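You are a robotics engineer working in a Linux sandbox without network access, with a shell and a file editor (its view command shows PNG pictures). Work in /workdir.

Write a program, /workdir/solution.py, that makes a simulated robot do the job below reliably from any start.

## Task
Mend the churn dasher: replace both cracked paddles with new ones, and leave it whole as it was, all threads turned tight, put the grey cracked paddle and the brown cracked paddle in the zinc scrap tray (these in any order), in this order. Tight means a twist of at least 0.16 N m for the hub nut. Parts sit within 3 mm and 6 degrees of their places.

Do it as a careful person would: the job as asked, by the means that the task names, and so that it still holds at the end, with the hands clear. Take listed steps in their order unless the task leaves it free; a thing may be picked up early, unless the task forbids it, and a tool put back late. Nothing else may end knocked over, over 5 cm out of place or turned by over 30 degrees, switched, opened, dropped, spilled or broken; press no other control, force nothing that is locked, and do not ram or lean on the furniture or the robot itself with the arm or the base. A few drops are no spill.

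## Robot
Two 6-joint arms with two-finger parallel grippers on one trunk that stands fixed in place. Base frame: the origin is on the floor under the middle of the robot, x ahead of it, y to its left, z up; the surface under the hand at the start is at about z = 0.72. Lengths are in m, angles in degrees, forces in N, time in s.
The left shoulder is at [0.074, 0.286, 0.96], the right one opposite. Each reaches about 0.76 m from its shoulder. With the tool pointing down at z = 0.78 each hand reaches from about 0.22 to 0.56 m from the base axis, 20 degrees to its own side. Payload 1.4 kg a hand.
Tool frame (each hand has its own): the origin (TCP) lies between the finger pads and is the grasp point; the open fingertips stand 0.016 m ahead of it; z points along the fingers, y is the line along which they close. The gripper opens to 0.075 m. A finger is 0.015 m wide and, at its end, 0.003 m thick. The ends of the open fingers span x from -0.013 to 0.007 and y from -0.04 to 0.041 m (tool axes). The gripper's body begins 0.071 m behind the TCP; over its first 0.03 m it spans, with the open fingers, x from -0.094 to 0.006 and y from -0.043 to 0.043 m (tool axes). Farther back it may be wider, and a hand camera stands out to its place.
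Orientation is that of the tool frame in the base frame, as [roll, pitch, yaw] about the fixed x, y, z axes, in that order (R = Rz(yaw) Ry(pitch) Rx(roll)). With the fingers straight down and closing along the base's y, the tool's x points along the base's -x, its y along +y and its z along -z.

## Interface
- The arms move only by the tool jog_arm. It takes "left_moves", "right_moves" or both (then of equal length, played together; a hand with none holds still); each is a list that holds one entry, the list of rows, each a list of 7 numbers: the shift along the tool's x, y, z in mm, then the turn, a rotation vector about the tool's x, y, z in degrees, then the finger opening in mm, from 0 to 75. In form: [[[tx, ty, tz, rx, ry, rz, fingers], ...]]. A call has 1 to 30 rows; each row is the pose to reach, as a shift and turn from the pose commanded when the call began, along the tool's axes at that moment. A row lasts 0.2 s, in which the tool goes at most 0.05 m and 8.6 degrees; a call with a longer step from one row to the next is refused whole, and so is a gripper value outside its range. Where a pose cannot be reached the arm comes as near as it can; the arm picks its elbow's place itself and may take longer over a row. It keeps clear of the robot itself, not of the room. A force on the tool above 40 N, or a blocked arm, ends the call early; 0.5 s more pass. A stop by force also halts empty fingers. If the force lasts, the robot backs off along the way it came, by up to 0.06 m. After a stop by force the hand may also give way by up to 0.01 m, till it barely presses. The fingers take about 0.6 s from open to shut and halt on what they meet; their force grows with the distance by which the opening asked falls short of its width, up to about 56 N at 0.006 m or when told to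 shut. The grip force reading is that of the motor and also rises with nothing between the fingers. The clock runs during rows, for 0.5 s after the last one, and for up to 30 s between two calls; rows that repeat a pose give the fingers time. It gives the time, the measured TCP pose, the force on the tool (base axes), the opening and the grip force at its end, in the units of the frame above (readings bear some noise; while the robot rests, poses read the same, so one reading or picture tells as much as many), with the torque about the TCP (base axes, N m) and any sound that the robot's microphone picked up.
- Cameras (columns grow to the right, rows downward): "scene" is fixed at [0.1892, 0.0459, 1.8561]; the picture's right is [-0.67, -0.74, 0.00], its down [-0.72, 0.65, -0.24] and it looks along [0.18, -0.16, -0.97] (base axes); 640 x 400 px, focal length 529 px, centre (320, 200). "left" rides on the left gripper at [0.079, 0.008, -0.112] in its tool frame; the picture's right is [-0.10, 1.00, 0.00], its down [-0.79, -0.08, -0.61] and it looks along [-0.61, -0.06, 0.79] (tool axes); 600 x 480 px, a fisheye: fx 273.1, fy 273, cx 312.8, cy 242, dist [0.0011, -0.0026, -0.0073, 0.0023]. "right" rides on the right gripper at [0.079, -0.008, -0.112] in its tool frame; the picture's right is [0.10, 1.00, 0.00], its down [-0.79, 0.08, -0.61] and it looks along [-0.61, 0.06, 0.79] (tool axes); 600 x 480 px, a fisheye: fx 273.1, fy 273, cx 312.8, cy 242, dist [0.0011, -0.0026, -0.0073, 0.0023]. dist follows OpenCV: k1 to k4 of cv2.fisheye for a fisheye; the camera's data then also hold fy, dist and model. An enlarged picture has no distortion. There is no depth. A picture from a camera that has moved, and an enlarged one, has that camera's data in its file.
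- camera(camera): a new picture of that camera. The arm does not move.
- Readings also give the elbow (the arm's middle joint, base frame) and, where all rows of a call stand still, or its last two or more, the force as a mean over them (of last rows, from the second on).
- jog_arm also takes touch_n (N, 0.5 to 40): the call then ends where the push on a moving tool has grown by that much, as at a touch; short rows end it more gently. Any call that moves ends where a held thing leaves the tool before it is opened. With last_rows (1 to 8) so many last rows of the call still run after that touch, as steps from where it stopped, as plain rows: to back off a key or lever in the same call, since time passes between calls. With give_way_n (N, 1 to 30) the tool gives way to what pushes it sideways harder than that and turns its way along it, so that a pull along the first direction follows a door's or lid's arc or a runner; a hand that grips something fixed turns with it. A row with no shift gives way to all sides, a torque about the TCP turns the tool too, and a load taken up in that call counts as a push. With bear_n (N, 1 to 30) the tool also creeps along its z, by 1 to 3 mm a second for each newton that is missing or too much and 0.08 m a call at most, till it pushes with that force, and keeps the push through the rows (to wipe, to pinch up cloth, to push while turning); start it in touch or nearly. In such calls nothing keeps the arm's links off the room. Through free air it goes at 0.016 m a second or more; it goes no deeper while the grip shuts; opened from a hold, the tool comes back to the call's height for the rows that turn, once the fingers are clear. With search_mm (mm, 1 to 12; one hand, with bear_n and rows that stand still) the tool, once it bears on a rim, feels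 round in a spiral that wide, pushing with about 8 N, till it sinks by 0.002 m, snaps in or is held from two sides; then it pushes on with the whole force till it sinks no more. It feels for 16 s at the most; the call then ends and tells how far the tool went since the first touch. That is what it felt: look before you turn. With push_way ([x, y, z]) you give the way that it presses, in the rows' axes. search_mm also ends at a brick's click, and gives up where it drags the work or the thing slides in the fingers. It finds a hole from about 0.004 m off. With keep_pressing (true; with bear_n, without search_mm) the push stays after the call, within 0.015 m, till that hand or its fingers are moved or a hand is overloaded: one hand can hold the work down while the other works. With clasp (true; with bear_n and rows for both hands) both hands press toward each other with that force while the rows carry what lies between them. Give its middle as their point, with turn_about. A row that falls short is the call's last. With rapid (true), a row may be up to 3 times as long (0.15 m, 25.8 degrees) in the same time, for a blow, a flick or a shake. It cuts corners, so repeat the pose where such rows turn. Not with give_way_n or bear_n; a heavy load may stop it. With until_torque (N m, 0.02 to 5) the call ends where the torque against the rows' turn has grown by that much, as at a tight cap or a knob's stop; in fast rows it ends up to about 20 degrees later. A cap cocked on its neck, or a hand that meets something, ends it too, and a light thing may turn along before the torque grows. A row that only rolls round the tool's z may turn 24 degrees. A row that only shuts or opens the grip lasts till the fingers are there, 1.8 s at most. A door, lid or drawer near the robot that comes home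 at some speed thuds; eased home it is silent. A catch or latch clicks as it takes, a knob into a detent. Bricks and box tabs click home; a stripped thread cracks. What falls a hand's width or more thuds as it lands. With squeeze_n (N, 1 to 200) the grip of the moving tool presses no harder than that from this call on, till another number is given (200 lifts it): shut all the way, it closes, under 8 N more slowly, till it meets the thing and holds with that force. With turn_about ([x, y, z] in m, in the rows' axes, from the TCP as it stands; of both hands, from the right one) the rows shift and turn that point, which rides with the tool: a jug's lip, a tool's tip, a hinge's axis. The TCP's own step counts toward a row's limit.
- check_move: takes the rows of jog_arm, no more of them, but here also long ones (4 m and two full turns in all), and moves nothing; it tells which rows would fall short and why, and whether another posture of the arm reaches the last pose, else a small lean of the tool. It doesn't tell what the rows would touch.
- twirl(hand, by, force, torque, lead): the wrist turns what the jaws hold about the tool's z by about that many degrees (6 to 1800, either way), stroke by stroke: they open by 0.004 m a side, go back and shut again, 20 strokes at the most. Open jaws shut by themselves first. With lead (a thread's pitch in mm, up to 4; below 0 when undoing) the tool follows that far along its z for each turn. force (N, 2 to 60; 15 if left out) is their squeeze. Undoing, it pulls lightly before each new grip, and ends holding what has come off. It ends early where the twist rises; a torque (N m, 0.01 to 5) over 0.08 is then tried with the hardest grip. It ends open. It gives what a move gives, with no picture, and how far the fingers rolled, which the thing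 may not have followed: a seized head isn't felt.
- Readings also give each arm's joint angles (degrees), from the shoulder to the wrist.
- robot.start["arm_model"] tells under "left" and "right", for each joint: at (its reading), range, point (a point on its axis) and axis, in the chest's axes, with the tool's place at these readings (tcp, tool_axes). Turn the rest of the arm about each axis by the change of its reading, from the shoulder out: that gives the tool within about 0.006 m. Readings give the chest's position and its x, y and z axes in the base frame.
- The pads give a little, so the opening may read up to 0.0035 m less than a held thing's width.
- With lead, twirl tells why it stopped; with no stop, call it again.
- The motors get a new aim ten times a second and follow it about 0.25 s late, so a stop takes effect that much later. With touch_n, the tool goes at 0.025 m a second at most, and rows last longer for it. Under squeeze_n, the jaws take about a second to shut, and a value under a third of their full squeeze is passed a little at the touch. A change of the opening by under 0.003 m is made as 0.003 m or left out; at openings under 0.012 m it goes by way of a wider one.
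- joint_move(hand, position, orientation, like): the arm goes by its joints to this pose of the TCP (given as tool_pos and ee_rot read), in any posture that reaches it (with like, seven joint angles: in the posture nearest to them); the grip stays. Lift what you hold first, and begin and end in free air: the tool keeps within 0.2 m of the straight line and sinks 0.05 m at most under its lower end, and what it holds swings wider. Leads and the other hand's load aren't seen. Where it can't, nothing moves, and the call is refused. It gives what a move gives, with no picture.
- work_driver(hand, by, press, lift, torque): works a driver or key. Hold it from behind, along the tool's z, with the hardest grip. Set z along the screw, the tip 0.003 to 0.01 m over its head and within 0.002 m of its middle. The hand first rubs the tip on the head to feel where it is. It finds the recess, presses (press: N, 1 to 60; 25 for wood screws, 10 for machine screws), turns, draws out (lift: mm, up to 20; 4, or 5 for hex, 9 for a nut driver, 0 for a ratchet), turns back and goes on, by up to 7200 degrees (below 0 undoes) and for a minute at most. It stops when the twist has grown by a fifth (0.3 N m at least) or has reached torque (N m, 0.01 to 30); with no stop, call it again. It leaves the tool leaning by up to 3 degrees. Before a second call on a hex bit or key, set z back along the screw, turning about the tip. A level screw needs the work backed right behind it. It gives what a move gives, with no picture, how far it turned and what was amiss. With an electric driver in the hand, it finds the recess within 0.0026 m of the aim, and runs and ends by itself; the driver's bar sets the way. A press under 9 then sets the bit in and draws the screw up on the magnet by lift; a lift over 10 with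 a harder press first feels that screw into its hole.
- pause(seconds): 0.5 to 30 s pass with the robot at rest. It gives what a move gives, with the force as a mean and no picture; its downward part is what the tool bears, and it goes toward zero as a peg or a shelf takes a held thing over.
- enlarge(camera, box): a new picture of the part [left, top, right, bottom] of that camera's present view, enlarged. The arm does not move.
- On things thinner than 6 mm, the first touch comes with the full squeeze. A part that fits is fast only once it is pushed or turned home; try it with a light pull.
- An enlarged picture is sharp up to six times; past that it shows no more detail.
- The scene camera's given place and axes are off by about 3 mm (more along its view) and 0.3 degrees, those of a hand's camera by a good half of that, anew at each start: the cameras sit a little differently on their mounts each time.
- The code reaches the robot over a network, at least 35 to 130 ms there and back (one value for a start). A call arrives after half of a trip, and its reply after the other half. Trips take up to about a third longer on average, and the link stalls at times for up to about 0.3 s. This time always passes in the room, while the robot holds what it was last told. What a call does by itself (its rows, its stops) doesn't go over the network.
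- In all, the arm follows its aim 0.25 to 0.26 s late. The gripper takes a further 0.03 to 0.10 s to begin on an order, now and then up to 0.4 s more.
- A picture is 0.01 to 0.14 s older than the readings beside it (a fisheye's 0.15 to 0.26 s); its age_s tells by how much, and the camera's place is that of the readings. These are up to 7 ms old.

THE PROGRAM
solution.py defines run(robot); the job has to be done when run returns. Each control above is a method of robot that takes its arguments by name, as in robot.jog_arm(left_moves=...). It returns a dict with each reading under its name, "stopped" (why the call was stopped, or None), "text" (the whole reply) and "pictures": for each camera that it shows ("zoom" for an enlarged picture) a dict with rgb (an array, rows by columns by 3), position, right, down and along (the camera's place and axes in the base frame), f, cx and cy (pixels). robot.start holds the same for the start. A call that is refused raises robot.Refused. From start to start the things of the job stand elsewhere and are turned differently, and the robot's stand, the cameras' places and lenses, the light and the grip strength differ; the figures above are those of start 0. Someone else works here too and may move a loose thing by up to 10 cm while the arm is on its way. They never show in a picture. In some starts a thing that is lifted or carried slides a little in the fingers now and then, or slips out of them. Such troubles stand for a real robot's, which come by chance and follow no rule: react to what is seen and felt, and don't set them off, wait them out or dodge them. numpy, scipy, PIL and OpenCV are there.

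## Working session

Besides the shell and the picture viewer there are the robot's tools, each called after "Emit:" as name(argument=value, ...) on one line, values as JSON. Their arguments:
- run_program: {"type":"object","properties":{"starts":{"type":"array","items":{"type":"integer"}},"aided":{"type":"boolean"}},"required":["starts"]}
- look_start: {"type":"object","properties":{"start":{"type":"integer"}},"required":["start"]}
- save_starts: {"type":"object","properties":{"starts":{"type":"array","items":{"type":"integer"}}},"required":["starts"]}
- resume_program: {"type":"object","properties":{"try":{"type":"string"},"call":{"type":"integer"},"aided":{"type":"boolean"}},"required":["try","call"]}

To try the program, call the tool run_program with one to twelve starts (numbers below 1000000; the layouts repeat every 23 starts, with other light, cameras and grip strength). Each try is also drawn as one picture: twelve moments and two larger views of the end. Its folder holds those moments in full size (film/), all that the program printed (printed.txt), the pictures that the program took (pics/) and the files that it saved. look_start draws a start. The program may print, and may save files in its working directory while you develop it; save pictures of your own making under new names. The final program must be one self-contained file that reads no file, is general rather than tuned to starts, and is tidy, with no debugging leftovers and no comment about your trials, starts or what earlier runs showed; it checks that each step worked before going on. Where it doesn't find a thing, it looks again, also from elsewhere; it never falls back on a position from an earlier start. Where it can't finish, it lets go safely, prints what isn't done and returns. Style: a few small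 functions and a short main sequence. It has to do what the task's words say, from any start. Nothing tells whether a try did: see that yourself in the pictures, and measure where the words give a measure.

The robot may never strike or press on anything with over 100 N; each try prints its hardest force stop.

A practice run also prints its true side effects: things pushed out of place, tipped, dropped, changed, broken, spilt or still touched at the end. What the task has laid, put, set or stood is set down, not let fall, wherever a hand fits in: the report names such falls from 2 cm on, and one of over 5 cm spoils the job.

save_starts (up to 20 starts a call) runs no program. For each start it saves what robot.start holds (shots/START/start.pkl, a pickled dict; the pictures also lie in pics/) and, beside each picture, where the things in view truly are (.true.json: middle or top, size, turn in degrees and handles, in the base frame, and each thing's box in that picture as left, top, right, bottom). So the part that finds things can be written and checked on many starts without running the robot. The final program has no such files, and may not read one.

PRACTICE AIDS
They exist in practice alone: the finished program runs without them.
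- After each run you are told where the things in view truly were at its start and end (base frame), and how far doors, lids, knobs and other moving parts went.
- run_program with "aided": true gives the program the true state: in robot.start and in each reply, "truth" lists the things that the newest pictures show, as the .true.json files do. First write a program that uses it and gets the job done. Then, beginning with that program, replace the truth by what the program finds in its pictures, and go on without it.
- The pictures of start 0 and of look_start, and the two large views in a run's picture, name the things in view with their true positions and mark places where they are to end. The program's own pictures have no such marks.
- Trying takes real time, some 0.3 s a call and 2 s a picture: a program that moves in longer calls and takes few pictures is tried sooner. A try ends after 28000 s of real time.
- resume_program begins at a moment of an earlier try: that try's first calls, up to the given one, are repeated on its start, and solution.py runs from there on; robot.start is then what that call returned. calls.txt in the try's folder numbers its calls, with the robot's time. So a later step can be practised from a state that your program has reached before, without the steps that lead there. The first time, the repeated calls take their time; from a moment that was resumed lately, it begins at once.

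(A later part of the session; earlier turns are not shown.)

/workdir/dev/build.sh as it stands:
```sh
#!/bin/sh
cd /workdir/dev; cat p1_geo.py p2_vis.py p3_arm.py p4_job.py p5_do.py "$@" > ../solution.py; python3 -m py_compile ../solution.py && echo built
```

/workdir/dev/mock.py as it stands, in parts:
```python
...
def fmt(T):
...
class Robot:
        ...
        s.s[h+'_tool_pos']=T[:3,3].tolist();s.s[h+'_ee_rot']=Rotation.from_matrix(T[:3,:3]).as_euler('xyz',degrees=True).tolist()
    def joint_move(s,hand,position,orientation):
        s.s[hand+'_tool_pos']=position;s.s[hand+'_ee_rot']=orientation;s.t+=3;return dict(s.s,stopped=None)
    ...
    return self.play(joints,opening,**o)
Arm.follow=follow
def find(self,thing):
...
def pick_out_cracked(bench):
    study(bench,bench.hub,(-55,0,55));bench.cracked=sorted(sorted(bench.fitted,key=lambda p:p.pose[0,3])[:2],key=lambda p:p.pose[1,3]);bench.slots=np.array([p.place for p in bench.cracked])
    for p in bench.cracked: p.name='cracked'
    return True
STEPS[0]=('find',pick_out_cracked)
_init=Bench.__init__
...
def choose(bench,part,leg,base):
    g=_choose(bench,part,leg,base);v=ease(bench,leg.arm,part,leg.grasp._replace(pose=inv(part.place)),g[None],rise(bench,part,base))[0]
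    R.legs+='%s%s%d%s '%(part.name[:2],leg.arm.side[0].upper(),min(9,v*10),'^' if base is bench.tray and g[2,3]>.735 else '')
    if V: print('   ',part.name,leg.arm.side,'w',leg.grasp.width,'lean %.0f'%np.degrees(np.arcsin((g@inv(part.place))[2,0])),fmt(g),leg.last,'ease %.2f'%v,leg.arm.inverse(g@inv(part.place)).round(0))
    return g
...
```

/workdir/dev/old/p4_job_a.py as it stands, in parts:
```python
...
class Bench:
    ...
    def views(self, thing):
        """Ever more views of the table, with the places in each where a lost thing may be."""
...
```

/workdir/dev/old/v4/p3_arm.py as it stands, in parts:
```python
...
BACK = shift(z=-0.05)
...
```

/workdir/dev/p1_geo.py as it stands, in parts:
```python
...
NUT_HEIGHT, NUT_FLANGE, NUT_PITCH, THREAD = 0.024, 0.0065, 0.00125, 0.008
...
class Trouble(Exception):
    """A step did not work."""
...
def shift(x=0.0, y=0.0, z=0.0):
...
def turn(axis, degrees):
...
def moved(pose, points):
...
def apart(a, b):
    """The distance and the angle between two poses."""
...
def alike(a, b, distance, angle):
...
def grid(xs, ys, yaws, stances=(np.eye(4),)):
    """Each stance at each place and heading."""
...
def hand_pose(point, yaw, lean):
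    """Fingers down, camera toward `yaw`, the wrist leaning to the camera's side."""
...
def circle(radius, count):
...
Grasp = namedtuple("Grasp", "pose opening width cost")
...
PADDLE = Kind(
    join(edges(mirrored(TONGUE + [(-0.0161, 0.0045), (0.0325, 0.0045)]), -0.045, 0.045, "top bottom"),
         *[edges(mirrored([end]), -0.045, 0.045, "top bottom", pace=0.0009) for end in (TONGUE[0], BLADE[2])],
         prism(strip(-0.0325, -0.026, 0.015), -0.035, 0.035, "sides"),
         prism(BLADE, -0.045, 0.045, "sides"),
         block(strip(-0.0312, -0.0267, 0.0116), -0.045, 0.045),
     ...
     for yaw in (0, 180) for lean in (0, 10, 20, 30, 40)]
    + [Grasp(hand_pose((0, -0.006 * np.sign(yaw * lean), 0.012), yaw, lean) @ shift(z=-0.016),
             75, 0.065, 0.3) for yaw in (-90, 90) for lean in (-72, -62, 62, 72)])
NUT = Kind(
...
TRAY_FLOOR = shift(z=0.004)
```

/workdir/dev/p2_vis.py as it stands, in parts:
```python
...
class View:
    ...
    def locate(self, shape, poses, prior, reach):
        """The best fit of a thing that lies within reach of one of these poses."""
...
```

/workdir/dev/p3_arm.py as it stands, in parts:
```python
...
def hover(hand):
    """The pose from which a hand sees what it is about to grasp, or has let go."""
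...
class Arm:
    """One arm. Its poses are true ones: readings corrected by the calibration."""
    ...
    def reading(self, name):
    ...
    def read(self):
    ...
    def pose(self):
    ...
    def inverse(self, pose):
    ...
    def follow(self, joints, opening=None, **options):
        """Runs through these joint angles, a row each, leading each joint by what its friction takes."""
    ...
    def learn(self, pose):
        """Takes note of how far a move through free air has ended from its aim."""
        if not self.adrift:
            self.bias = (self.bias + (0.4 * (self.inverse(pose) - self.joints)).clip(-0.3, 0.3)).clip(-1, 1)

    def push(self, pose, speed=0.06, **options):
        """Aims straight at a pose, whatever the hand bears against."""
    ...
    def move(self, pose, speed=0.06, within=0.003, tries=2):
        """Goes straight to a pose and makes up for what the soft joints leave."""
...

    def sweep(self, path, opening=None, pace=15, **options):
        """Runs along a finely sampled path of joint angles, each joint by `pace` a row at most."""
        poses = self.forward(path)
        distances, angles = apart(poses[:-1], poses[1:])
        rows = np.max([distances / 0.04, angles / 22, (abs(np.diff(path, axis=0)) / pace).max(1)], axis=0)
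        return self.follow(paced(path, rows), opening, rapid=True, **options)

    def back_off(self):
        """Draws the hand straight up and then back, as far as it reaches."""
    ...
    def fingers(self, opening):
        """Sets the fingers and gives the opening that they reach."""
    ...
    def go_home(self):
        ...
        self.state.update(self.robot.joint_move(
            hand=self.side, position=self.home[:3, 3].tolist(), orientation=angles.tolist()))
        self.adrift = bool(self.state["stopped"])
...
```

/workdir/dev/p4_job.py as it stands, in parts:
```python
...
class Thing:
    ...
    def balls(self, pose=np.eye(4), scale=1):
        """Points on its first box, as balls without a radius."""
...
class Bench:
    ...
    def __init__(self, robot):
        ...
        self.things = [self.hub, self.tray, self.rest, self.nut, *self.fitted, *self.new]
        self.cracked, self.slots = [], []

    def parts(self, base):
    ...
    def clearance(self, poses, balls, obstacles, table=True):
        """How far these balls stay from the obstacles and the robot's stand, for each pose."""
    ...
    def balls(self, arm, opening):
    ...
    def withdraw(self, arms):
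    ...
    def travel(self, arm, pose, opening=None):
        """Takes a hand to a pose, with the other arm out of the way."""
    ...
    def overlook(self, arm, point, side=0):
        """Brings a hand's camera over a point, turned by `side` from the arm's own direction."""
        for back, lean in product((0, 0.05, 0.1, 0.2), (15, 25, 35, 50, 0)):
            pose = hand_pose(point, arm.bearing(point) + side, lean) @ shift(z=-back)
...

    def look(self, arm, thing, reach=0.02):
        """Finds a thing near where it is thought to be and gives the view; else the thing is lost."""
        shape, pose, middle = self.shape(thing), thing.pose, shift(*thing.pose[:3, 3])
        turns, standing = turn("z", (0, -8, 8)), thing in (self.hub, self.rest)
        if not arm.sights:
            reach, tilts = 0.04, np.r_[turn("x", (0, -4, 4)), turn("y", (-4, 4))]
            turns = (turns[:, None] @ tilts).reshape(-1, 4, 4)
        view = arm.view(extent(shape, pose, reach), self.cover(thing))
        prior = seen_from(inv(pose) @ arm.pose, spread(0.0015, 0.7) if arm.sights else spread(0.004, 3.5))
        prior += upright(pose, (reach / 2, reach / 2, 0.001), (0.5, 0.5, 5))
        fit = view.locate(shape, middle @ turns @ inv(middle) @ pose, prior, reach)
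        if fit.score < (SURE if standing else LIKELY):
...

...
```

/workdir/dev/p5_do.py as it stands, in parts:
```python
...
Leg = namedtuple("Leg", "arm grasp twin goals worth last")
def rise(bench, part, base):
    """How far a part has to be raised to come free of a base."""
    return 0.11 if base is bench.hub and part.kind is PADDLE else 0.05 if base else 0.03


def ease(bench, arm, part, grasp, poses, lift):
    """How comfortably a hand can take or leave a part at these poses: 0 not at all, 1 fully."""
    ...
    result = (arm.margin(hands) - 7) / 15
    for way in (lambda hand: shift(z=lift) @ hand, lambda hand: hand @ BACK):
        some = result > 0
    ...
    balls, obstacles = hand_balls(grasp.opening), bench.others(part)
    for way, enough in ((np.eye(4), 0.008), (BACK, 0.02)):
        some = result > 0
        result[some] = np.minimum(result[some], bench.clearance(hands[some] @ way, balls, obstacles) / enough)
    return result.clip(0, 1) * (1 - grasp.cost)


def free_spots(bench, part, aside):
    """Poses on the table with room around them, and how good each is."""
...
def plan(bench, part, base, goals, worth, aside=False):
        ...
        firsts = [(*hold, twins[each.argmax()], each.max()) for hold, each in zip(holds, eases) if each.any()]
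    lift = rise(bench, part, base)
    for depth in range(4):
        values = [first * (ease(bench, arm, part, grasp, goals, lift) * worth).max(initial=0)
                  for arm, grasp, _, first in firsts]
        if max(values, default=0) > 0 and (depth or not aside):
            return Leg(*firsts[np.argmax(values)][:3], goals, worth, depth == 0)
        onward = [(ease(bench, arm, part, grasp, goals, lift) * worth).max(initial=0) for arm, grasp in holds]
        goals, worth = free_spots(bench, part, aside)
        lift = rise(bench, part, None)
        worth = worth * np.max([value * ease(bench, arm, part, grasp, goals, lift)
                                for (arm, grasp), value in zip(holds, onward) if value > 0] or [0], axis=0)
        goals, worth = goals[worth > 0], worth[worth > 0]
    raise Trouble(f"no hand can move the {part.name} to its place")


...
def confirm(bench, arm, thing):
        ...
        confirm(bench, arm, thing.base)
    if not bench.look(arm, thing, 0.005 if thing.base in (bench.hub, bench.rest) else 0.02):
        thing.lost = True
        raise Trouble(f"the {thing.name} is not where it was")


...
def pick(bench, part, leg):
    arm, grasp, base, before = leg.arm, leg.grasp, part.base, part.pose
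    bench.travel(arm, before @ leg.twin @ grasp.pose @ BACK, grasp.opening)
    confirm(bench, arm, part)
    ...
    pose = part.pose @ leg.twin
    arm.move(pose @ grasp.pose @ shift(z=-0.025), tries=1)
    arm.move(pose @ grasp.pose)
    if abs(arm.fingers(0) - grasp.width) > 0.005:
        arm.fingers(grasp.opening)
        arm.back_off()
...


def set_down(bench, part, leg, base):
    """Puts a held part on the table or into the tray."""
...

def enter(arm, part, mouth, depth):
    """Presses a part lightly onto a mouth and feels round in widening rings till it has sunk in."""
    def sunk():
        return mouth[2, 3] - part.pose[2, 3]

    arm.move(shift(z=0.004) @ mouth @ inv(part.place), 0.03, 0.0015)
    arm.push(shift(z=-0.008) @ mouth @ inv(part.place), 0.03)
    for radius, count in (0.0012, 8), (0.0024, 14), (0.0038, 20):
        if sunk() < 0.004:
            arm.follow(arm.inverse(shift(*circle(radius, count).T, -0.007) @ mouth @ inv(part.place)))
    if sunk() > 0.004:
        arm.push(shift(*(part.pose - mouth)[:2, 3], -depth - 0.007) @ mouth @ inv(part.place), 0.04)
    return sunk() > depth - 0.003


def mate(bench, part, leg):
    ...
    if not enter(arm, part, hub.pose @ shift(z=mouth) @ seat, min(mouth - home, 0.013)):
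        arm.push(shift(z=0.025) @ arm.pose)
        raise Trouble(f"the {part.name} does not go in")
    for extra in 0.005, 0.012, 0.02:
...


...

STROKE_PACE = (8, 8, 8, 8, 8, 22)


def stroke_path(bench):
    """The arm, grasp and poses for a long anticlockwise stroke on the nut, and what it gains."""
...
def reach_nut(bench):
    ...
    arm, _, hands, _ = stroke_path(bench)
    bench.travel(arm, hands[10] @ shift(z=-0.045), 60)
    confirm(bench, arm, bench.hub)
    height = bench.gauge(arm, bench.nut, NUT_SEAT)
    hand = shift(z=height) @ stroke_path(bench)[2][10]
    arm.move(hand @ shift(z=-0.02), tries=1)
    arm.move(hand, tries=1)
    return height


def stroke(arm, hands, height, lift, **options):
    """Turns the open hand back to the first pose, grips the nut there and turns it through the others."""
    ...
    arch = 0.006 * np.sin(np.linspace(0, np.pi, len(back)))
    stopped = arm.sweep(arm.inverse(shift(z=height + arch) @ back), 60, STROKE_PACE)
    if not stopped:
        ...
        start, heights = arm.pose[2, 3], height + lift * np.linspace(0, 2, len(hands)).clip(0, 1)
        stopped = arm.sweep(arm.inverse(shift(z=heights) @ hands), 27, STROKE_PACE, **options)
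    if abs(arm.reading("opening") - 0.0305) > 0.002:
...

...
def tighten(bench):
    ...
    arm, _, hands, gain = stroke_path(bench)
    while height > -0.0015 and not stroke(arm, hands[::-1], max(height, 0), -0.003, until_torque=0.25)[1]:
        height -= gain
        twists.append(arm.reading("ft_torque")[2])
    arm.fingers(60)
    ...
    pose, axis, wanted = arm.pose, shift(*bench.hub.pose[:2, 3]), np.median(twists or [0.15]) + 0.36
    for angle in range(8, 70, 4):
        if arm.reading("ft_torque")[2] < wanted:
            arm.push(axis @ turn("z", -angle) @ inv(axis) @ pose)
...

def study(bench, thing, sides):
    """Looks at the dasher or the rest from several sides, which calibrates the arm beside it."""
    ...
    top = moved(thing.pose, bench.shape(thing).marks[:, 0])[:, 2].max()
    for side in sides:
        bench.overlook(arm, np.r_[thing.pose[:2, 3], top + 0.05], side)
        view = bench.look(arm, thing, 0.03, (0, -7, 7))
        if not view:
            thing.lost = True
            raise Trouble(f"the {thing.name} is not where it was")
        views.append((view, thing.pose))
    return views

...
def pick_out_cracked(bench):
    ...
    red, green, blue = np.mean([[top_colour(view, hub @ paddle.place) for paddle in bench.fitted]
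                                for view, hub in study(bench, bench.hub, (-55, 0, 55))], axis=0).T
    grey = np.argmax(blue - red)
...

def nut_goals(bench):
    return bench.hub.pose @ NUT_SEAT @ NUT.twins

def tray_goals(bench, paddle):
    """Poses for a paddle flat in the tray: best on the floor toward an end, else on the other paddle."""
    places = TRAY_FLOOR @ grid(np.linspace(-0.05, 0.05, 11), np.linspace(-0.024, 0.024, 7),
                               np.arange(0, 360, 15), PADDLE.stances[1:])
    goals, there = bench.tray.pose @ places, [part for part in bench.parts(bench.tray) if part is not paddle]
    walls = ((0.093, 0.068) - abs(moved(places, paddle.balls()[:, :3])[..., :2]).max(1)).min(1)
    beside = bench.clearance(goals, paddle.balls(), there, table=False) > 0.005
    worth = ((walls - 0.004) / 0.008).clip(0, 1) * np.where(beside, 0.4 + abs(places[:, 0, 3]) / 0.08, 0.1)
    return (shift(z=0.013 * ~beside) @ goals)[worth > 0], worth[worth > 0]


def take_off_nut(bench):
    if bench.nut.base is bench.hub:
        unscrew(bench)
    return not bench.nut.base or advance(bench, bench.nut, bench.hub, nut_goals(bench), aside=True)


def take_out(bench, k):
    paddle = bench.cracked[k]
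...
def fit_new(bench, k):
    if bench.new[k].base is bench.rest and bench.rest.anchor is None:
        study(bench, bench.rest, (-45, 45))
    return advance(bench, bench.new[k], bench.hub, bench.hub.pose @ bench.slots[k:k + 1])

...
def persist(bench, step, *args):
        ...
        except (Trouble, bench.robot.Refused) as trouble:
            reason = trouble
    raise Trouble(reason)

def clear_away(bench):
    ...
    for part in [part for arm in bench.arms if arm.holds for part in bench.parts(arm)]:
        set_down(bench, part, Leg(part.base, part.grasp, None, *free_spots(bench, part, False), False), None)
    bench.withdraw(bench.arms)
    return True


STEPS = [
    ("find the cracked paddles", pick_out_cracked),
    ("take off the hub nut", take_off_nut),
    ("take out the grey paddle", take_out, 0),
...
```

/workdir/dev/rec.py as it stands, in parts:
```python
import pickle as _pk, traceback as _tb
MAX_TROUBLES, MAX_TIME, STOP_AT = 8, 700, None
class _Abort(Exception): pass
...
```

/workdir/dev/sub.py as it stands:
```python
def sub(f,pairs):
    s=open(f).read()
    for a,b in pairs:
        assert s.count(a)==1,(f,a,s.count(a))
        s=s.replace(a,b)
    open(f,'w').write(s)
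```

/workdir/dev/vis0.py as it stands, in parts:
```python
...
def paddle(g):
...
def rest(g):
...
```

```bash
cd /workdir/dev; cat > ed.py <<'EOF'
from sub import sub
sub('p1_geo.py',[
("""    + [Grasp(hand_pose((0, -0.006 * np.sign(yaw * lean), 0.012), yaw, lean) @ shift(z=-0.016),
             75, 0.065, 0.3) for yaw in (-90, 90) for lean in (-72, -62, 62, 72)])""",
"""    + [Grasp(hand_pose((0, -0.006 * np.sign(yaw * lean), 0.02), yaw, lean) @ shift(z=-0.016),
             75, 0.065, 0.3) for yaw in (-90, 90) for lean in (-90, -72, -62, 62, 72, 90)])""")])
sub('p3_arm.py',[
("        if not self.adrift:\n            self.bias","        if not self.adrift and alike(self.pose, pose, 0.008, 5):\n            self.bias"),
("""    def sweep(self""","""    def descend(self, pose):
        \"\"\"Lowers the hand to a pose in stages; tells whether it got there.\"\"\"
        for stage in shift(z=[0.036, 0.018, 0]) @ pose:
            self.move(stage, within=0.002)
            if self.pose[2, 3] > stage[2, 3] + 0.006:
                return False
        return True

    def sweep(self"""),
("orientation=angles.tolist()))","orientation=angles.tolist(),\n            like=self.reading(\"joint angles\").tolist()))"),
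])
sub('p4_job.py',[
("""        self.cracked, self.slots = [], []
""","""        self.cracked, self.slots, self.setbacks = [], [], 0
"""),
("""        for back, lean in product((0, 0.05""","""        side += 20 * np.sin(2.4 * self.setbacks)  # after a setback it looks from elsewhere
        for back, lean in product((0, 0.05"""),
("""        turns, standing = turn("z", (0, -8, 8)), thing in (self.hub, self.rest)
        if not arm.sights:
            reach, tilts = 0.04, np.r_[turn("x", (0, -4, 4)), turn("y", (-4, 4))]
            turns = (turns[:, None] @ tilts).reshape(-1, 4, 4)
""","""        standing, doubt = thing in (self.hub, self.rest), [0] if arm.sights else [0, -4, 4, -8, 8]
        tilts = arm.pose @ turn("x", doubt)[:, None, None] @ turn("y", doubt)[:, None] @ inv(arm.pose)
        guesses = tilts @ middle @ turn("z", (0, -8, 8)) @ inv(middle) @ pose
"""),
("view.locate(shape, middle @ turns @ inv(middle) @ pose, prior, reach)","view.locate(shape, guesses.reshape(-1, 4, 4), prior, reach)"),
])
sub('p5_do.py',[
("PADDLE else 0.05 if base else 0.03","PADDLE else 0.05"),
("(lambda hand: shift(z=lift) @ hand, lambda hand: hand @ BACK)","(lambda hand: shift(z=lift) @ hand, hover)"),
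("""    for way, enough in ((np.eye(4), 0.008), (BACK, 0.02)):
        some = result > 0
        result[some] = np.minimum(result[some], bench.clearance(hands[some] @ way, balls, obstacles) / enough)
""","""    for way, enough in ((hands, 0.008), (hover(hands), 0.02)):
        some = result > 0
        result[some] = np.minimum(result[some], bench.clearance(way[some], balls, obstacles) / enough)
"""),
("""    if not bench.look(arm, thing, 0.005 if thing.base in (bench.hub, bench.rest) else 0.02):
        thing.lost = True
        raise Trouble(f"the {thing.name} is not where it was")
""","""    bench.look(arm, thing, 0.005 if thing.base in (bench.hub, bench.rest) else 0.02)
"""),
("before @ leg.twin @ grasp.pose @ BACK, grasp.opening)","hover(before @ leg.twin @ grasp.pose), grasp.opening)"),
("""    arm.move(pose @ grasp.pose @ shift(z=-0.025), tries=1)
    arm.move(pose @ grasp.pose)
    if abs(arm.fingers(0) - grasp.width) > 0.005:
""","""    if not arm.descend(pose @ grasp.pose) or abs(arm.fingers(0) - grasp.width) > 0.005:
"""),
("""def enter(arm, part, mouth, depth):
    \"\"\"Presses a part lightly onto a mouth and feels round in widening rings till it has sunk in.\"\"\"
    def sunk():
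        return mouth[2, 3] - part.pose[2, 3]

    arm.move(shift(z=0.004) @ mouth @ inv(part.place), 0.03, 0.0015)
    arm.push(shift(z=-0.008) @ mouth @ inv(part.place), 0.03)
    for radius, count in (0.0012, 8), (0.0024, 14), (0.0038, 20):
        if sunk() < 0.004:
            arm.follow(arm.inverse(shift(*circle(radius, count).T, -0.007) @ mouth @ inv(part.place)))
    if sunk() > 0.004:
        arm.push(shift(*(part.pose - mouth)[:2, 3], -depth - 0.007) @ mouth @ inv(part.place), 0.04)
    return sunk() > depth - 0.003
""","""def set_aside(bench, part):
    set_down(bench, part, Leg(part.base, part.grasp, None, *free_spots(bench, part, False), False), None)


def enter(arm, part, mouth, depth):
    \"\"\"Dabs a part onto a mouth, each time where that is likeliest to be, till it has sunk in.\"\"\"
    hand, steps = mouth @ inv(part.place), np.linspace(-0.004, 0.004, 17)
    spots = np.array(list(product(steps, steps)))
    odds = np.exp(-(norm(spots, axis=1) / 0.0025) ** 2)
    for _ in range(16):
        spot = spots[odds.argmax()]
        arm.move(shift(*spot, 0.005) @ hand, 0.03, 0.0012)
        arm.push(shift(*spot, -0.008) @ hand, 0.03)
        *spot, height = (part.pose - mouth)[:3, 3]
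        if height < -0.004:
            arm.push(shift(*spot, -depth - 0.007) @ hand, 0.04)
            if (part.pose - mouth)[2, 3] < 0.003 - depth:
                return True
        odds *= 1 - 0.85 * np.exp(-(norm(spots - spot, axis=1) / 0.0012) ** 2)
    return False
"""),
("""        arm.push(shift(z=0.025) @ arm.pose)
        raise Trouble""","""        arm.push(shift(z=0.03) @ arm.pose)
        set_aside(bench, part)
        raise Trouble"""),
("""STROKE_PACE = (8, 8, 8, 8, 8, 22)


""",""),
("""    bench.travel(arm, hands[10] @ shift(z=-0.045), 60)""","""    bench.travel(arm, hover(hands[10]), 60)"""),
("""    hand = shift(z=height) @ stroke_path(bench)[2][10]
    arm.move(hand @ shift(z=-0.02), tries=1)
    arm.move(hand, tries=1)
    return height
""","""    if not arm.descend(shift(z=height) @ stroke_path(bench)[2][10]):
        arm.back_off()
        raise Trouble("the fingers missed the nut")
    return height
"""),
("def stroke(arm, hands, height, lift, **options):","def stroke(arm, hands, height, lift, pace=22, **options):"),
("60, STROKE_PACE)","60, (8, 8, 8, 8, 8, 22))"),
("27, STROKE_PACE, **options)","27, (8, 8, 8, 8, 8, pace), **options)"),
("""    while height > -0.0015 and not stroke(arm, hands[::-1], max(height, 0), -0.003, until_torque=0.25)[1]:
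        height -= gain
""","""    for _ in range(int(1.8 * THREAD / gain)):
        if stroke(arm, hands[::-1], max(height, 0), -0.003, 22 if height > 0.0005 else 12, until_torque=0.25)[1]:
            break
        height -= 0.85 * gain
"""),
("+ 0.36\n    for angle in range(8, 70, 4):","+ 0.32\n    for angle in range(5, 60, 3):"),
("""def study(bench, thing, sides):""","""def study(bench, thing):"""),
("""    for side in sides:
""","""    for side in 0, -50, 50:
"""),
("""        view = bench.look(arm, thing, 0.03, (0, -7, 7))
        if not view:
            thing.lost = True
            raise Trouble(f"the {thing.name} is not where it was")
        views.append((view, thing.pose))
""","""        views.append((bench.look(arm, thing, 0.03), thing.pose))
"""),
("study(bench, bench.hub, (-55, 0, 55))","study(bench, bench.hub)"),
("""def nut_goals(bench):""","""def check_new(bench):
    return study(bench, bench.rest)


def nut_goals(bench):"""),
("""    \"\"\"Poses for a paddle flat in the tray: best on the floor toward an end, else on the other paddle.\"\"\"
    places = TRAY_FLOOR @ grid(np.linspace(-0.05, 0.05, 11), np.linspace(-0.024, 0.024, 7),
""","""    \"\"\"Poses for a paddle flat in the tray: best on the floor in one half of it, at worst on the other paddle.\"\"\"
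    places = TRAY_FLOOR @ grid(np.linspace(-0.048, 0.048, 17), np.linspace(-0.016, 0.016, 5),
"""),
("""    walls = ((0.093, 0.068) - abs(moved(places, paddle.balls()[:, :3])[..., :2]).max(1)).min(1)
""","""    outline = moved(places, paddle.balls()[:, :3])[..., :2]
    walls, middle = ((0.093, 0.068) - abs(outline).max(1)).min(1), abs(places[:, 0, 3]) - np.ptp(outline[..., 0], 1) / 2
"""),
("np.where(beside, 0.4 + abs(places[:, 0, 3]) / 0.08, 0.1)","np.where(beside, (0.8 + middle / 0.04).clip(0.3, 1), 0.1)"),
("""    if bench.new[k].base is bench.rest and bench.rest.anchor is None:
        study(bench, bench.rest, (-45, 45))
""",""),
("""            reason = trouble
""","""            reason, bench.setbacks = trouble, bench.setbacks + 1
"""),
("""        set_down(bench, part, Leg(part.base, part.grasp, None, *free_spots(bench, part, False), False), None)
    bench.withdraw(bench.arms)
    return True
""","""        set_aside(bench, part)
    bench.withdraw(bench.arms)
"""),
("""    ("find the cracked paddles", pick_out_cracked),
""","""    ("find the new paddles", check_new),
    ("find the cracked paddles", pick_out_cracked),
"""),
])
sub('mock.py',[("study(bench,bench.hub,(-55,0,55))","study(bench,bench.hub)"),("STEPS[0]=('find'","STEPS[1]=('find'"),("def joint_move(s,hand,position,orientation):","def joint_move(s,hand,position,orientation,like):"),
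("Arm.follow=follow","Arm.follow=follow;Arm.learn=lambda *a:None")])
sub('rec.py',[("8, 700, None","8, 1300, None")])
EOF
python3 ed.py; (OMP_NUM_THREADS=1 python3 mock.py 0 1 2 3 4 5 6 7 8 9 10 11 > o1.txt 2>&1 & OMP_NUM_THREADS=1 python3 mock.py 12 13 14 15 16 17 18 19 20 21 22 > o2.txt 2>&1; wait); cat o1.txt o2.txt
```

```text
0  t 479 calls 223 pics 63 cpu 5.2 clear 10(set_down) link 76 margin 6 huR7 crR8 crR8 neL9 neR8 neL9 neR8 huR9 crR4 crR7^ 
1  t 462 calls 215 pics 63 cpu 4.6 clear 10(set_down) link 71 margin 12 huR7 crR8 crR8 neL9 neR8 neL9 neR8 huR9 crR4 crR4 
2  t 489 calls 225 pics 63 cpu 3.3 clear 10(set_down) link 89 margin 7 huR7 crR8 crR8 neL9 neR8 neL9 neR8 huR9 crL4 crR4 
3  t 474 calls 215 pics 63 cpu 5.6 clear 5(set_down) link 7 margin 12 huR7 crR8 crR8 neL9 neR8 neL9 neR8 huR9 crR4 crR7^ 
4  t 470 calls 215 pics 63 cpu 5.5 clear 10(set_down) link 85 margin 12 huR7 crR8 crR8 neL9 neR8 neL9 neR8 huR9 crR4 crR4 
5  t 483 calls 223 pics 63 cpu 5.6 clear 10(set_down) link 88 margin 6 huR7 crR8 crR8 neL9 neR8 neL9 neR8 huR9 crR4 crR7^ 
6  t 485 calls 223 pics 63 cpu 5.7 clear 10(set_down) link 64 margin 8 huR7 crR8 crR8 neL8 neR8 neL9 neR8 huR9 crR4 crR4 
7  t 481 calls 223 pics 63 cpu 5.0 clear 8(clear_away) link 61 margin 6 huR7 crR8 crR8 neL9 neR8 neL9 neR8 huR9 crR4 crR4 
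8  t 478 calls 223 pics 63 cpu 4.9 clear 10(set_down) link 70 margin 6 huR7 crR8 crR8 neL9 neR8 neL9 neR8 huR9 crR4 crR7^ 
9  t 473 calls 217 pics 63 cpu 4.7 clear 10(set_down) link 70 margin 11 huR7 crR8 crR8 neL9 neR8 neL9 neR8 huR9 crR4 crR4 
10  t 473 calls 215 pics 63 cpu 4.5 clear 10(set_down) link 92 margin 11 huR7 crR8 crR8 neL9 neR8 neL9 neR8 huR9 crR4 crR4 
11  t 504 calls 251 pics 63 cpu 4.7 clear 10(set_down) link 50 margin 7 huR7 crR8 crR8 neL9 neR8 neL9 neR8 huR9 crR4 crR4 
12  t 472 calls 217 pics 63 cpu 4.9 clear 10(set_down) link 71 margin 11 huR7 crR8 crR8 neL9 neR8 neL9 neR8 huR9 crR4 crR4 
13  t 515 calls 260 pics 63 cpu 4.6 clear 10(set_down) link 72 margin 6 huR7 crR8 crL7 neL9 neR8 neL9 neR7 huR9 crL4 crL7^ 
14  t 501 calls 231 pics 63 cpu 5.4 clear 10(set_down) link 48 margin 6 huR7 crR8 crR8 neL8 neR8 neL9 neR8 huR9 crR4 crR7^ 
15  t 514 calls 260 pics 63 cpu 3.6 clear 10(set_down) link 72 margin 6 huR7 crR8 crL7 neL9 neR8 neL9 neR7 huR9 crL4 crL7^ 
16  t 466 calls 215 pics 63 cpu 3.3 clear 10(set_down) link 50 margin 12 huR7 crR8 crR8 neL9 neR8 neL9 neR8 huR9 crR4 crR4 
17  t 522 calls 253 pics 63 cpu 3.3 clear 8(clear_away) link 13 margin 7 huR7 crR8 crR8 neL9 neR8 neL9 neR8 huR9 crL4 crR4 
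18  t 484 calls 223 pics 63 cpu 3.2 clear 10(set_down) link 64 margin 8 huR7 crR8 crR8 neL9 neR8 neL9 neR8 huR9 crR4 crR4 
19  t 474 calls 215 pics 63 cpu 3.6 clear 10(set_down) link 67 margin 11 huR7 crR8 crR8 neL9 neR8 neL9 neR8 huR9 crR4 crR4 
20  t 516 calls 261 pics 63 cpu 3.9 clear 10(set_down) link 50 margin 6 huR7 crR8 crL6 neL9 neR8 neL9 neR7 huR9 crL4 crR4 
21  t 472 calls 215 pics 63 cpu 4.4 clear 10(set_down) link 81 margin 9 huR7 crR8 crR8 neL9 neR8 neL9 neR8 huR9 crR4 crR1 
22  t 518 calls 261 pics 63 cpu 4.9 clear 10(set_down) link 91 margin 6 huR7 crR7 crL7 neL9 neR8 neL9 neR7 huR9 crL4 crL4 
```

```bash
cd /workdir/dev; python3 - <<'EOF'
from sub import sub
sub('mock.py',[("leg.arm.inverse(g@inv(part.place)).round(0))","leg.arm.inverse(g@inv(part.place)).round(0),'in tray',fmt(inv(bench.tray.pose)@g) if base is bench.tray else '',fmt(bench.tray.pose) if base is bench.tray else '')")])
EOF
OMP_NUM_THREADS=1 python3 mock.py -v 0 3 5 8 13 14 21 | grep -E "cracked|^[0-9]" | cut -c1-220
```

```text
    cracked right w 0.009 lean -30 [480 -385 765|0 0 150] False ease 0.88 [-9. 30. 99. 22. 10. 18.] in tray  
    cracked right w 0.009 lean -30 [340 -420 765|0 0 150] False ease 0.88 [-22.   9. 132.  10.   4.   7.] in tray  
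    cracked right w 0.065 lean -28 [558 -52 730|90 3 -124] True ease 0.45 [32. 67. 43. 55. 24. 64.] in tray [-42 -8 10|90 3 180] [575 -13 720|0 0 56]
    cracked right w 0.065 lean -28 [562 -47 743|90 3 -124] True ease 0.70 [33. 67. 39. 59. 24. 64.] in tray [-36 -8 23|90 3 180] [575 -13 720|0 0 56]
0  t 479 calls 223 pics 63 cpu 4.1 clear 10(set_down) link 76 margin 6 huR7 crR8 crR8 neL9 neR8 neL9 neR8 huR9 crR4 crR7^ 
    cracked right w 0.009 lean -30 [585 -385 765|0 0 150] False ease 0.88 [-7. 50. 64. 38. 11. 20.] in tray  
    cracked right w 0.009 lean -20 [305 -385 765|0 0 180] False ease 0.80 [-21.   6. 132.  24.  -7. -19.] in tray  
    cracked right w 0.065 lean -28 [353 3 730|-90 3 -143] True ease 0.45 [ 37.  46.  84.  47. -28. -90.] in tray [-42 8 10|-90 3 0] [315 -16 720|0 0 -143]
    cracked right w 0.065 lean -28 [329 -5 743|90 3 -128] True ease 0.70 [57. 42. 88. 50. 28. 96.] in tray [-18 0 23|90 3 15] [315 -16 720|0 0 -143]
3  t 474 calls 215 pics 63 cpu 5.2 clear 5(set_down) link 7 margin 12 huR7 crR8 crR8 neL9 neR8 neL9 neR8 huR9 crR4 crR7^ 
    cracked right w 0.009 lean -30 [480 -385 765|0 0 150] False ease 0.88 [-9. 30. 99. 22. 10. 18.] in tray  
    cracked right w 0.009 lean -30 [340 -420 765|0 0 150] False ease 0.88 [-22.   9. 132.  10.   4.   7.] in tray  
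    cracked right w 0.065 lean -28 [482 -33 730|90 3 -104] True ease 0.45 [38. 50. 77. 32. 20. 49.] in tray [-36 -16 10|90 3 -90] [521 -26 720|0 0 -14]
    cracked right w 0.065 lean -28 [542 -40 743|90 3 -119] True ease 0.70 [34. 62. 50. 52. 23. 61.] in tray [24 -8 23|90 3 -105] [521 -26 720|0 0 -14]
5  t 483 calls 223 pics 63 cpu 4.9 clear 10(set_down) link 88 margin 6 huR7 crR8 crR8 neL9 neR8 neL9 neR8 huR9 crR4 crR7^ 
    cracked right w 0.009 lean -30 [480 -385 765|0 0 150] False ease 0.88 [-9. 30. 99. 22. 10. 18.] in tray  
    cracked right w 0.009 lean -30 [340 -420 765|0 0 150] False ease 0.88 [-22.   9. 132.  10.   4.   7.] in tray  
    cracked right w 0.065 lean -28 [551 -70 730|90 3 -91] True ease 0.45 [28. 55. 69. 30. 11. 27.] in tray [36 16 10|90 3 90] [587 -55 720|0 0 179]
    cracked right w 0.065 lean -28 [563 -55 743|90 3 -121] True ease 0.70 [32. 65. 44. 55. 23. 60.] in tray [24 0 23|90 3 60] [587 -55 720|0 0 179]
8  t 478 calls 223 pics 63 cpu 4.6 clear 10(set_down) link 70 margin 6 huR7 crR8 crR8 neL9 neR8 neL9 neR8 huR9 crR4 crR7^ 
    cracked right w 0.009 lean -30 [340 -105 765|0 0 150] False ease 0.88 [ 43.  23. 109.  38.  29.  70.] in tray  
    cracked left w 0.009 lean -40 [515 420 765|0 0 180] False ease 0.75 [18. 33. 99.  9. 11. 14.] in tray  
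    cracked left w 0.065 lean -28 [600 96 730|90 3 -166] True ease 0.42 [-15.  71.  35.  57.  23.  58.] in tray [36 0 10|90 3 15] [636 95 720|0 0 179]
    cracked left w 0.065 lean -28 [600 80 743|-90 3 89] True ease 0.70 [-24.  62.  52.  39.  -8. -22.] in tray [36 16 23|-90 3 -90] [636 95 720|0 0 179]
13  t 515 calls 260 pics 63 cpu 4.8 clear 10(set_down) link 72 margin 6 huR7 crR8 crL7 neL9 neR8 neL9 neR7 huR9 crL4 crL7^ 
    cracked right w 0.009 lean -30 [340 -455 765|0 0 180] False ease 0.88 [-34.  13. 126.  16. -16. -30.] in tray  
    cracked right w 0.009 lean -30 [550 -385 765|0 0 150] False ease 0.88 [-8. 43. 78. 32. 11. 20.] in tray  
    cracked right w 0.065 lean -28 [519 45 730|90 3 -86] True ease 0.45 [40. 63. 53. 40. 14. 34.] in tray [36 -16 10|90 3 -90] [482 58 720|0 0 4]
    cracked right w 0.065 lean -28 [458 56 743|-90 3 154] True ease 0.70 [ 40.  51.  72.  29.  -9. -23.] in tray [-24 0 23|-90 3 150] [482 58 720|0 0 4]
14  t 501 calls 231 pics 63 cpu 5.6 clear 10(set_down) link 48 margin 6 huR7 crR8 crR8 neL8 neR8 neL9 neR8 huR9 crR4 crR7^ 
    cracked right w 0.009 lean -30 [410 -350 765|0 0 150] False ease 0.88 [ -5.  18. 119.  16.  12.  22.] in tray  
    cracked right w 0.009 lean -30 [340 -420 765|0 0 150] False ease 0.88 [-22.   9. 132.  10.   4.   7.] in tray  
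    cracked right w 0.065 lean -28 [471 38 730|90 3 -109] True ease 0.45 [45. 60. 58. 47. 24. 62.] in tray [42 8 10|90 3 0] [477 80 720|0 0 -109]
    cracked right w 0.065 lean 28 [481 117 730|90 3 -109] True ease 0.11 [  58.   81.   23.   66.   27. -104.] in tray [-36 -8 10|90 3 0] [477 80 720|0 0 -109]
21  t 472 calls 215 pics 63 cpu 5.6 clear 10(set_down) link 81 margin 9 huR7 crR8 crR8 neL9 neR8 neL9 neR8 huR9 crR4 crR1 
```

```bash
cd /workdir/dev; python3 - <<'EOF'
import re
s=open('p5_do.py').read()
a=s.index('def tray_goals');b=s.index('def take_off_nut')
s=s[:a]+'''def tray_goals(bench, paddle):
    """Poses within reach for a paddle flat in the tray: in one half of it, else anywhere, else on the other."""
    places = TRAY_FLOOR @ grid(np.linspace(-0.048, 0.048, 17), np.linspace(-0.016, 0.016, 5),
                               np.arange(0, 360, 15), PADDLE.stances[1:])
    goals, there = bench.tray.pose @ places, [part for part in bench.parts(bench.tray) if part is not paddle]
    outline = moved(places, paddle.balls()[:, :3])[..., :2]
    worth = ((((0.093, 0.068) - abs(outline).max(1)).min(1) - 0.004) / 0.008).clip(0, 1)
    beside = bench.clearance(goals, paddle.balls(), there, table=False) > 0.005
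    in_half = abs(places[:, 0, 3]) - np.ptp(outline[..., 0], 1) / 2 > 0.003
    goals = shift(z=0.013 * ~beside) @ goals
    for some in beside & (in_half | bool(there)), beside, ~beside:
        if any((ease(bench, arm, paddle, grasp, goals[some], 0.05) * worth[some] > 0.2).any()
               for arm, grasp in product(bench.arms, PADDLE.grasps)):
            return goals[some], worth[some]
    return goals, worth


'''+s[b:]
open('p5_do.py','w').write(s)
EOF
(OMP_NUM_THREADS=1 python3 mock.py 0 1 2 3 4 5 6 7 8 9 10 11 > o1.txt 2>&1 & OMP_NUM_THREADS=1 python3 mock.py 12 13 14 15 16 17 18 19 20 21 22 > o2.txt 2>&1; wait); cat o1.txt o2.txt
```

```text
0  t 505 calls 237 pics 67 cpu 4.1 clear 10(set_down) link 76 margin 6 huR7 crR8 crR8 neL9 neR8 neL9 neR8 huR9 crR4 crR9 crL4 
1  t 462 calls 215 pics 63 cpu 3.1 clear 10(set_down) link 71 margin 12 huR7 crR8 crR8 neL9 neR8 neL9 neR8 huR9 crR4 crR2 
2  t 489 calls 225 pics 63 cpu 3.7 clear 10(set_down) link 89 margin 7 huR7 crR8 crR8 neL9 neR8 neL9 neR8 huR9 crL4 crR4 
3  t 475 calls 216 pics 63 cpu 3.7 clear 6(set_down) link 7 margin 12 huR7 crR8 crR8 neL9 neR8 neL9 neR8 huR9 crR4 crR0 
4  t 470 calls 215 pics 63 cpu 3.2 clear 10(set_down) link 85 margin 12 huR7 crR8 crR8 neL9 neR8 neL9 neR8 huR9 crR4 crR4 
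5  t 509 calls 238 pics 67 cpu 3.4 clear 10(set_down) link 90 margin 6 huR7 crR8 crR8 neL9 neR8 neL9 neR8 huR9 crR9 crL2 crL7^ 
6  t 485 calls 223 pics 63 cpu 2.5 clear 10(set_down) link 64 margin 8 huR7 crR8 crR8 neL8 neR8 neL9 neR8 huR9 crR4 crR4 
7  t 481 calls 223 pics 63 cpu 2.6 clear 8(clear_away) link 61 margin 6 huR7 crR8 crR8 neL9 neR8 neL9 neR8 huR9 crR4 crR4 
8  t 479 calls 223 pics 63 cpu 3.6 clear 10(set_down) link 75 margin 6 huR7 crR8 crR8 neL9 neR8 neL9 neR8 huR9 crR4 crR7^ 
9  t 473 calls 217 pics 63 cpu 3.1 clear 10(set_down) link 70 margin 11 huR7 crR8 crR8 neL9 neR8 neL9 neR8 huR9 crR4 crR4 
10  t 473 calls 215 pics 63 cpu 4.1 clear 10(set_down) link 92 margin 11 huR7 crR8 crR8 neL9 neR8 neL9 neR8 huR9 crR4 crR4 
11  t 504 calls 251 pics 63 cpu 4.8 clear 10(set_down) link 50 margin 7 huR7 crR8 crR8 neL9 neR8 neL9 neR8 huR9 crR4 crR4 
12  t 499 calls 232 pics 67 cpu 5.6 clear 10(set_down) link 77 margin 11 huR7 crR8 crR8 neL9 neR8 neL9 neR8 huR9 crR4 crR9 crL2 
13  t 514 calls 260 pics 63 cpu 7.9 clear 10(set_down) link 72 margin 6 huR7 crR8 crL7 neL9 neR8 neL9 neR7 huR9 crL4 crL7^ 
14  t 522 calls 245 pics 67 cpu 5.5 clear 6(travel) link 23 margin 6 huR7 crR7 crR8 neL8 neR8 neL9 neR8 huR9 crR9 crR2 crL2 
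15  t 514 calls 260 pics 63 cpu 3.1 clear 10(set_down) link 72 margin 6 huR7 crR8 crL7 neL9 neR8 neL9 neR7 huR9 crL4 crL7^ 
16  t 466 calls 215 pics 63 cpu 2.8 clear 10(set_down) link 50 margin 12 huR7 crR8 crR8 neL9 neR8 neL9 neR8 huR9 crR4 crR4 
17  t 522 calls 253 pics 63 cpu 3.0 clear 8(clear_away) link 13 margin 7 huR7 crR8 crR8 neL9 neR8 neL9 neR8 huR9 crL4 crR2 
18  t 484 calls 223 pics 63 cpu 2.7 clear 10(set_down) link 64 margin 8 huR7 crR8 crR8 neL9 neR8 neL9 neR8 huR9 crR4 crR4 
19  t 497 calls 229 pics 67 cpu 3.2 clear 5(clear_away) link 71 margin 11 huR7 crR8 crR8 neL9 neR8 neL9 neR8 huR9 crR4 crR9 crR2 
20  t 514 calls 260 pics 63 cpu 2.7 clear 10(set_down) link 52 margin 6 huR7 crR8 crL6 neL9 neR8 neL9 neR7 huR9 crL4 crL4 
21  t 472 calls 215 pics 63 cpu 2.7 clear 10(set_down) link 81 margin 9 huR7 crR8 crR8 neL9 neR8 neL9 neR8 huR9 crR4 crR1 
22  t 518 calls 261 pics 63 cpu 2.7 clear 10(set_down) link 91 margin 6 huR7 crR7 crL7 neL9 neR8 neL9 neR7 huR9 crL4 crL3 
```

```bash
cd /workdir/dev; python3 - <<'EOF'
from sub import sub
s=open('p5_do.py').read()
a=s.index('def tray_goals');b=s.index('def take_off_nut')
s=s[:a]+'''def tray_goals(bench, paddle):
    """Poses for a paddle flat in the tray: best so that both lie on its floor, at worst on the other paddle."""
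    places = TRAY_FLOOR @ grid(np.linspace(-0.048, 0.048, 17), np.linspace(-0.016, 0.016, 5),
                               np.arange(0, 360, 15), PADDLE.stances[1:])
    goals, there = bench.tray.pose @ places, [part for part in bench.parts(bench.tray) if part is not paddle]
    outline = moved(places, paddle.balls()[:, :3])[..., :2]
    worth = ((((0.093, 0.068) - abs(outline).max(1)).min(1) - 0.004) / 0.008).clip(0, 1)
    if there:
        onto = bench.clearance(goals, paddle.balls(), there, table=False) < 0.005
        squarely = apart(goals, there[0].pose)[0] < 0.02
        goals, worth = shift(z=0.013 * onto) @ goals, worth * np.where(onto, 0.04 * squarely, 1)
    else:
        past_middle = np.ptp(outline[..., 0], 1) / 2 - abs(places[:, 0, 3])
        worth *= (0.5 - past_middle / 0.016).clip(0.15, 1)
    return goals[worth > 0], worth[worth > 0]


'''+s[b:]
open('p5_do.py','w').write(s)
sub('p5_do.py',[
("""    \"\"\"The first leg of the way to one of the goals that takes the fewest grasps.\"\"\"""",
 """    \"\"\"The first leg of the best way to one of the goals; each further grasp quarters a way's value.\"\"\""""),
("""    lift = rise(bench, part, base)
    for depth""","""    lift, leg, value = rise(bench, part, base), None, 0
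    for depth"""),
("""        if max(values, default=0) > 0 and (depth or not aside):
            return Leg(*firsts[np.argmax(values)][:3], goals, worth, depth == 0)
""","""        if max(values, default=0) / 4 ** depth > value and (depth or not aside):
            leg, value = Leg(*firsts[np.argmax(values)][:3], goals, worth, depth == 0), max(values) / 4 ** depth
        if value > 0.1 / 4 ** depth:
            break
"""),
("""[value * ease(bench, arm, part, grasp, goals, lift)
                                for (arm, grasp), value in zip(holds, onward) if value > 0]""","""[then * ease(bench, arm, part, grasp, goals, lift)
                                for (arm, grasp), then in zip(holds, onward) if then > 0]"""),
("""    raise Trouble(f"no hand can move the {part.name} to its place")
""","""    if not leg:
        raise Trouble(f"no hand can move the {part.name} to its place")
    return leg
"""),
])
sub('p1_geo.py',[("(-90, -72, -62, 62, 72, 90)","(-90, -72, -62, -50, 62, 72, 90)")])
EOF
(OMP_NUM_THREADS=1 python3 mock.py 0 1 2 3 4 5 6 7 8 9 10 11 > o1.txt 2>&1 & OMP_NUM_THREADS=1 python3 mock.py 12 13 14 15 16 17 18 19 20 21 22 > o2.txt 2>&1; wait); cat o1.txt o2.txt
```

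```text
0  t 505 calls 237 pics 67 cpu 6.6 clear 10(set_down) link 76 margin 6 huR7 crR8 crR8 neL9 neR8 neL9 neR8 huR9 crR4 crR9 crL4 
1  t 462 calls 215 pics 63 cpu 7.4 clear 10(set_down) link 71 margin 12 huR7 crR8 crR8 neL9 neR8 neL9 neR8 huR9 crR4 crR4 
2  t 489 calls 225 pics 63 cpu 5.7 clear 10(set_down) link 89 margin 7 huR7 crR8 crR8 neL9 neR8 neL9 neR8 huR9 crL4 crR4 
3  t 476 calls 216 pics 63 cpu 7.3 clear -5(set_down) link 7 margin 12 huR7 crR8 crR8 neL9 neR8 neL9 neR8 huR9 crR4 crR2 
4  t 470 calls 215 pics 63 cpu 5.9 clear 10(set_down) link 85 margin 12 huR7 crR8 crR8 neL9 neR8 neL9 neR8 huR9 crR4 crR4 
5  t 488 calls 224 pics 63 cpu 10.0 clear 10(set_down) link 87 margin 6 huR7 crR8 crR8 neL9 neR8 neL9 neR8 huR9 crR4 crL7^ 
6  t 485 calls 223 pics 63 cpu 3.4 clear 10(set_down) link 64 margin 8 huR7 crR8 crR8 neL8 neR8 neL9 neR8 huR9 crR4 crR4 
7  t 481 calls 223 pics 63 cpu 3.1 clear 8(clear_away) link 61 margin 6 huR7 crR8 crR8 neL9 neR8 neL9 neR8 huR9 crR4 crR4 
8  t 504 calls 237 pics 67 cpu 9.3 clear 10(set_down) link 90 margin 6 huR7 crR8 crR8 neL9 neR8 neL9 neR8 huR9 crR9 crL2 crL7^ 
9  t 473 calls 217 pics 63 cpu 3.5 clear 10(set_down) link 70 margin 11 huR7 crR8 crR8 neL9 neR8 neL9 neR8 huR9 crR4 crR4 
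10  t 473 calls 215 pics 63 cpu 3.8 clear 10(set_down) link 92 margin 11 huR7 crR8 crR8 neL9 neR8 neL9 neR8 huR9 crR4 crR4 
11  t 504 calls 251 pics 63 cpu 4.7 clear 10(set_down) link 50 margin 7 huR7 crR8 crR8 neL9 neR8 neL9 neR8 huR9 crR4 crR4 
12  t 472 calls 217 pics 63 cpu 5.8 clear 10(set_down) link 71 margin 11 huR7 crR8 crR8 neL9 neR8 neL9 neR8 huR9 crR4 crR4 
13  t 512 calls 260 pics 63 cpu 11.0 clear 10(set_down) link 82 margin 6 huR7 crR8 crL7 neL9 neR8 neL9 neR7 huR9 crL2 crL7^ 
14  t 503 calls 232 pics 63 cpu 7.6 clear 9(travel) link 78 margin 6 huR7 crR7 crR8 neL8 neR8 neL9 neR8 huR9 crR3 crL4 
15  t 513 calls 260 pics 63 cpu 5.4 clear 10(set_down) link 68 margin 6 huR7 crR8 crL7 neL9 neR8 neL9 neR7 huR9 crL4 crL2 
16  t 466 calls 215 pics 63 cpu 6.0 clear 10(set_down) link 50 margin 12 huR7 crR8 crR8 neL9 neR8 neL9 neR8 huR9 crR4 crR4 
17  t 522 calls 253 pics 63 cpu 4.8 clear 8(clear_away) link 13 margin 7 huR7 crR8 crR8 neL9 neR8 neL9 neR8 huR9 crL4 crR4 
18  t 484 calls 223 pics 63 cpu 5.7 clear 10(set_down) link 64 margin 8 huR7 crR8 crR8 neL9 neR8 neL9 neR8 huR9 crR4 crR4 
19  t 477 calls 216 pics 63 cpu 6.3 clear -2(clear_away) link 52 margin 11 huR7 crR8 crR8 neL9 neR8 neL9 neR8 huR9 crR4 crR2 
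20  t 514 calls 260 pics 63 cpu 4.8 clear 10(set_down) link 91 margin 6 huR7 crR8 crL6 neL9 neR8 neL9 neR7 huR9 crL2 crL4 
21  t 472 calls 215 pics 63 cpu 4.8 clear 10(set_down) link 81 margin 11 huR7 crR8 crR8 neL9 neR8 neL9 neR8 huR9 crR4 crR2 
22  t 518 calls 261 pics 63 cpu 4.2 clear 10(set_down) link 91 margin 6 huR7 crR7 crL7 neL9 neR8 neL9 neR7 huR9 crL4 crL4 
```

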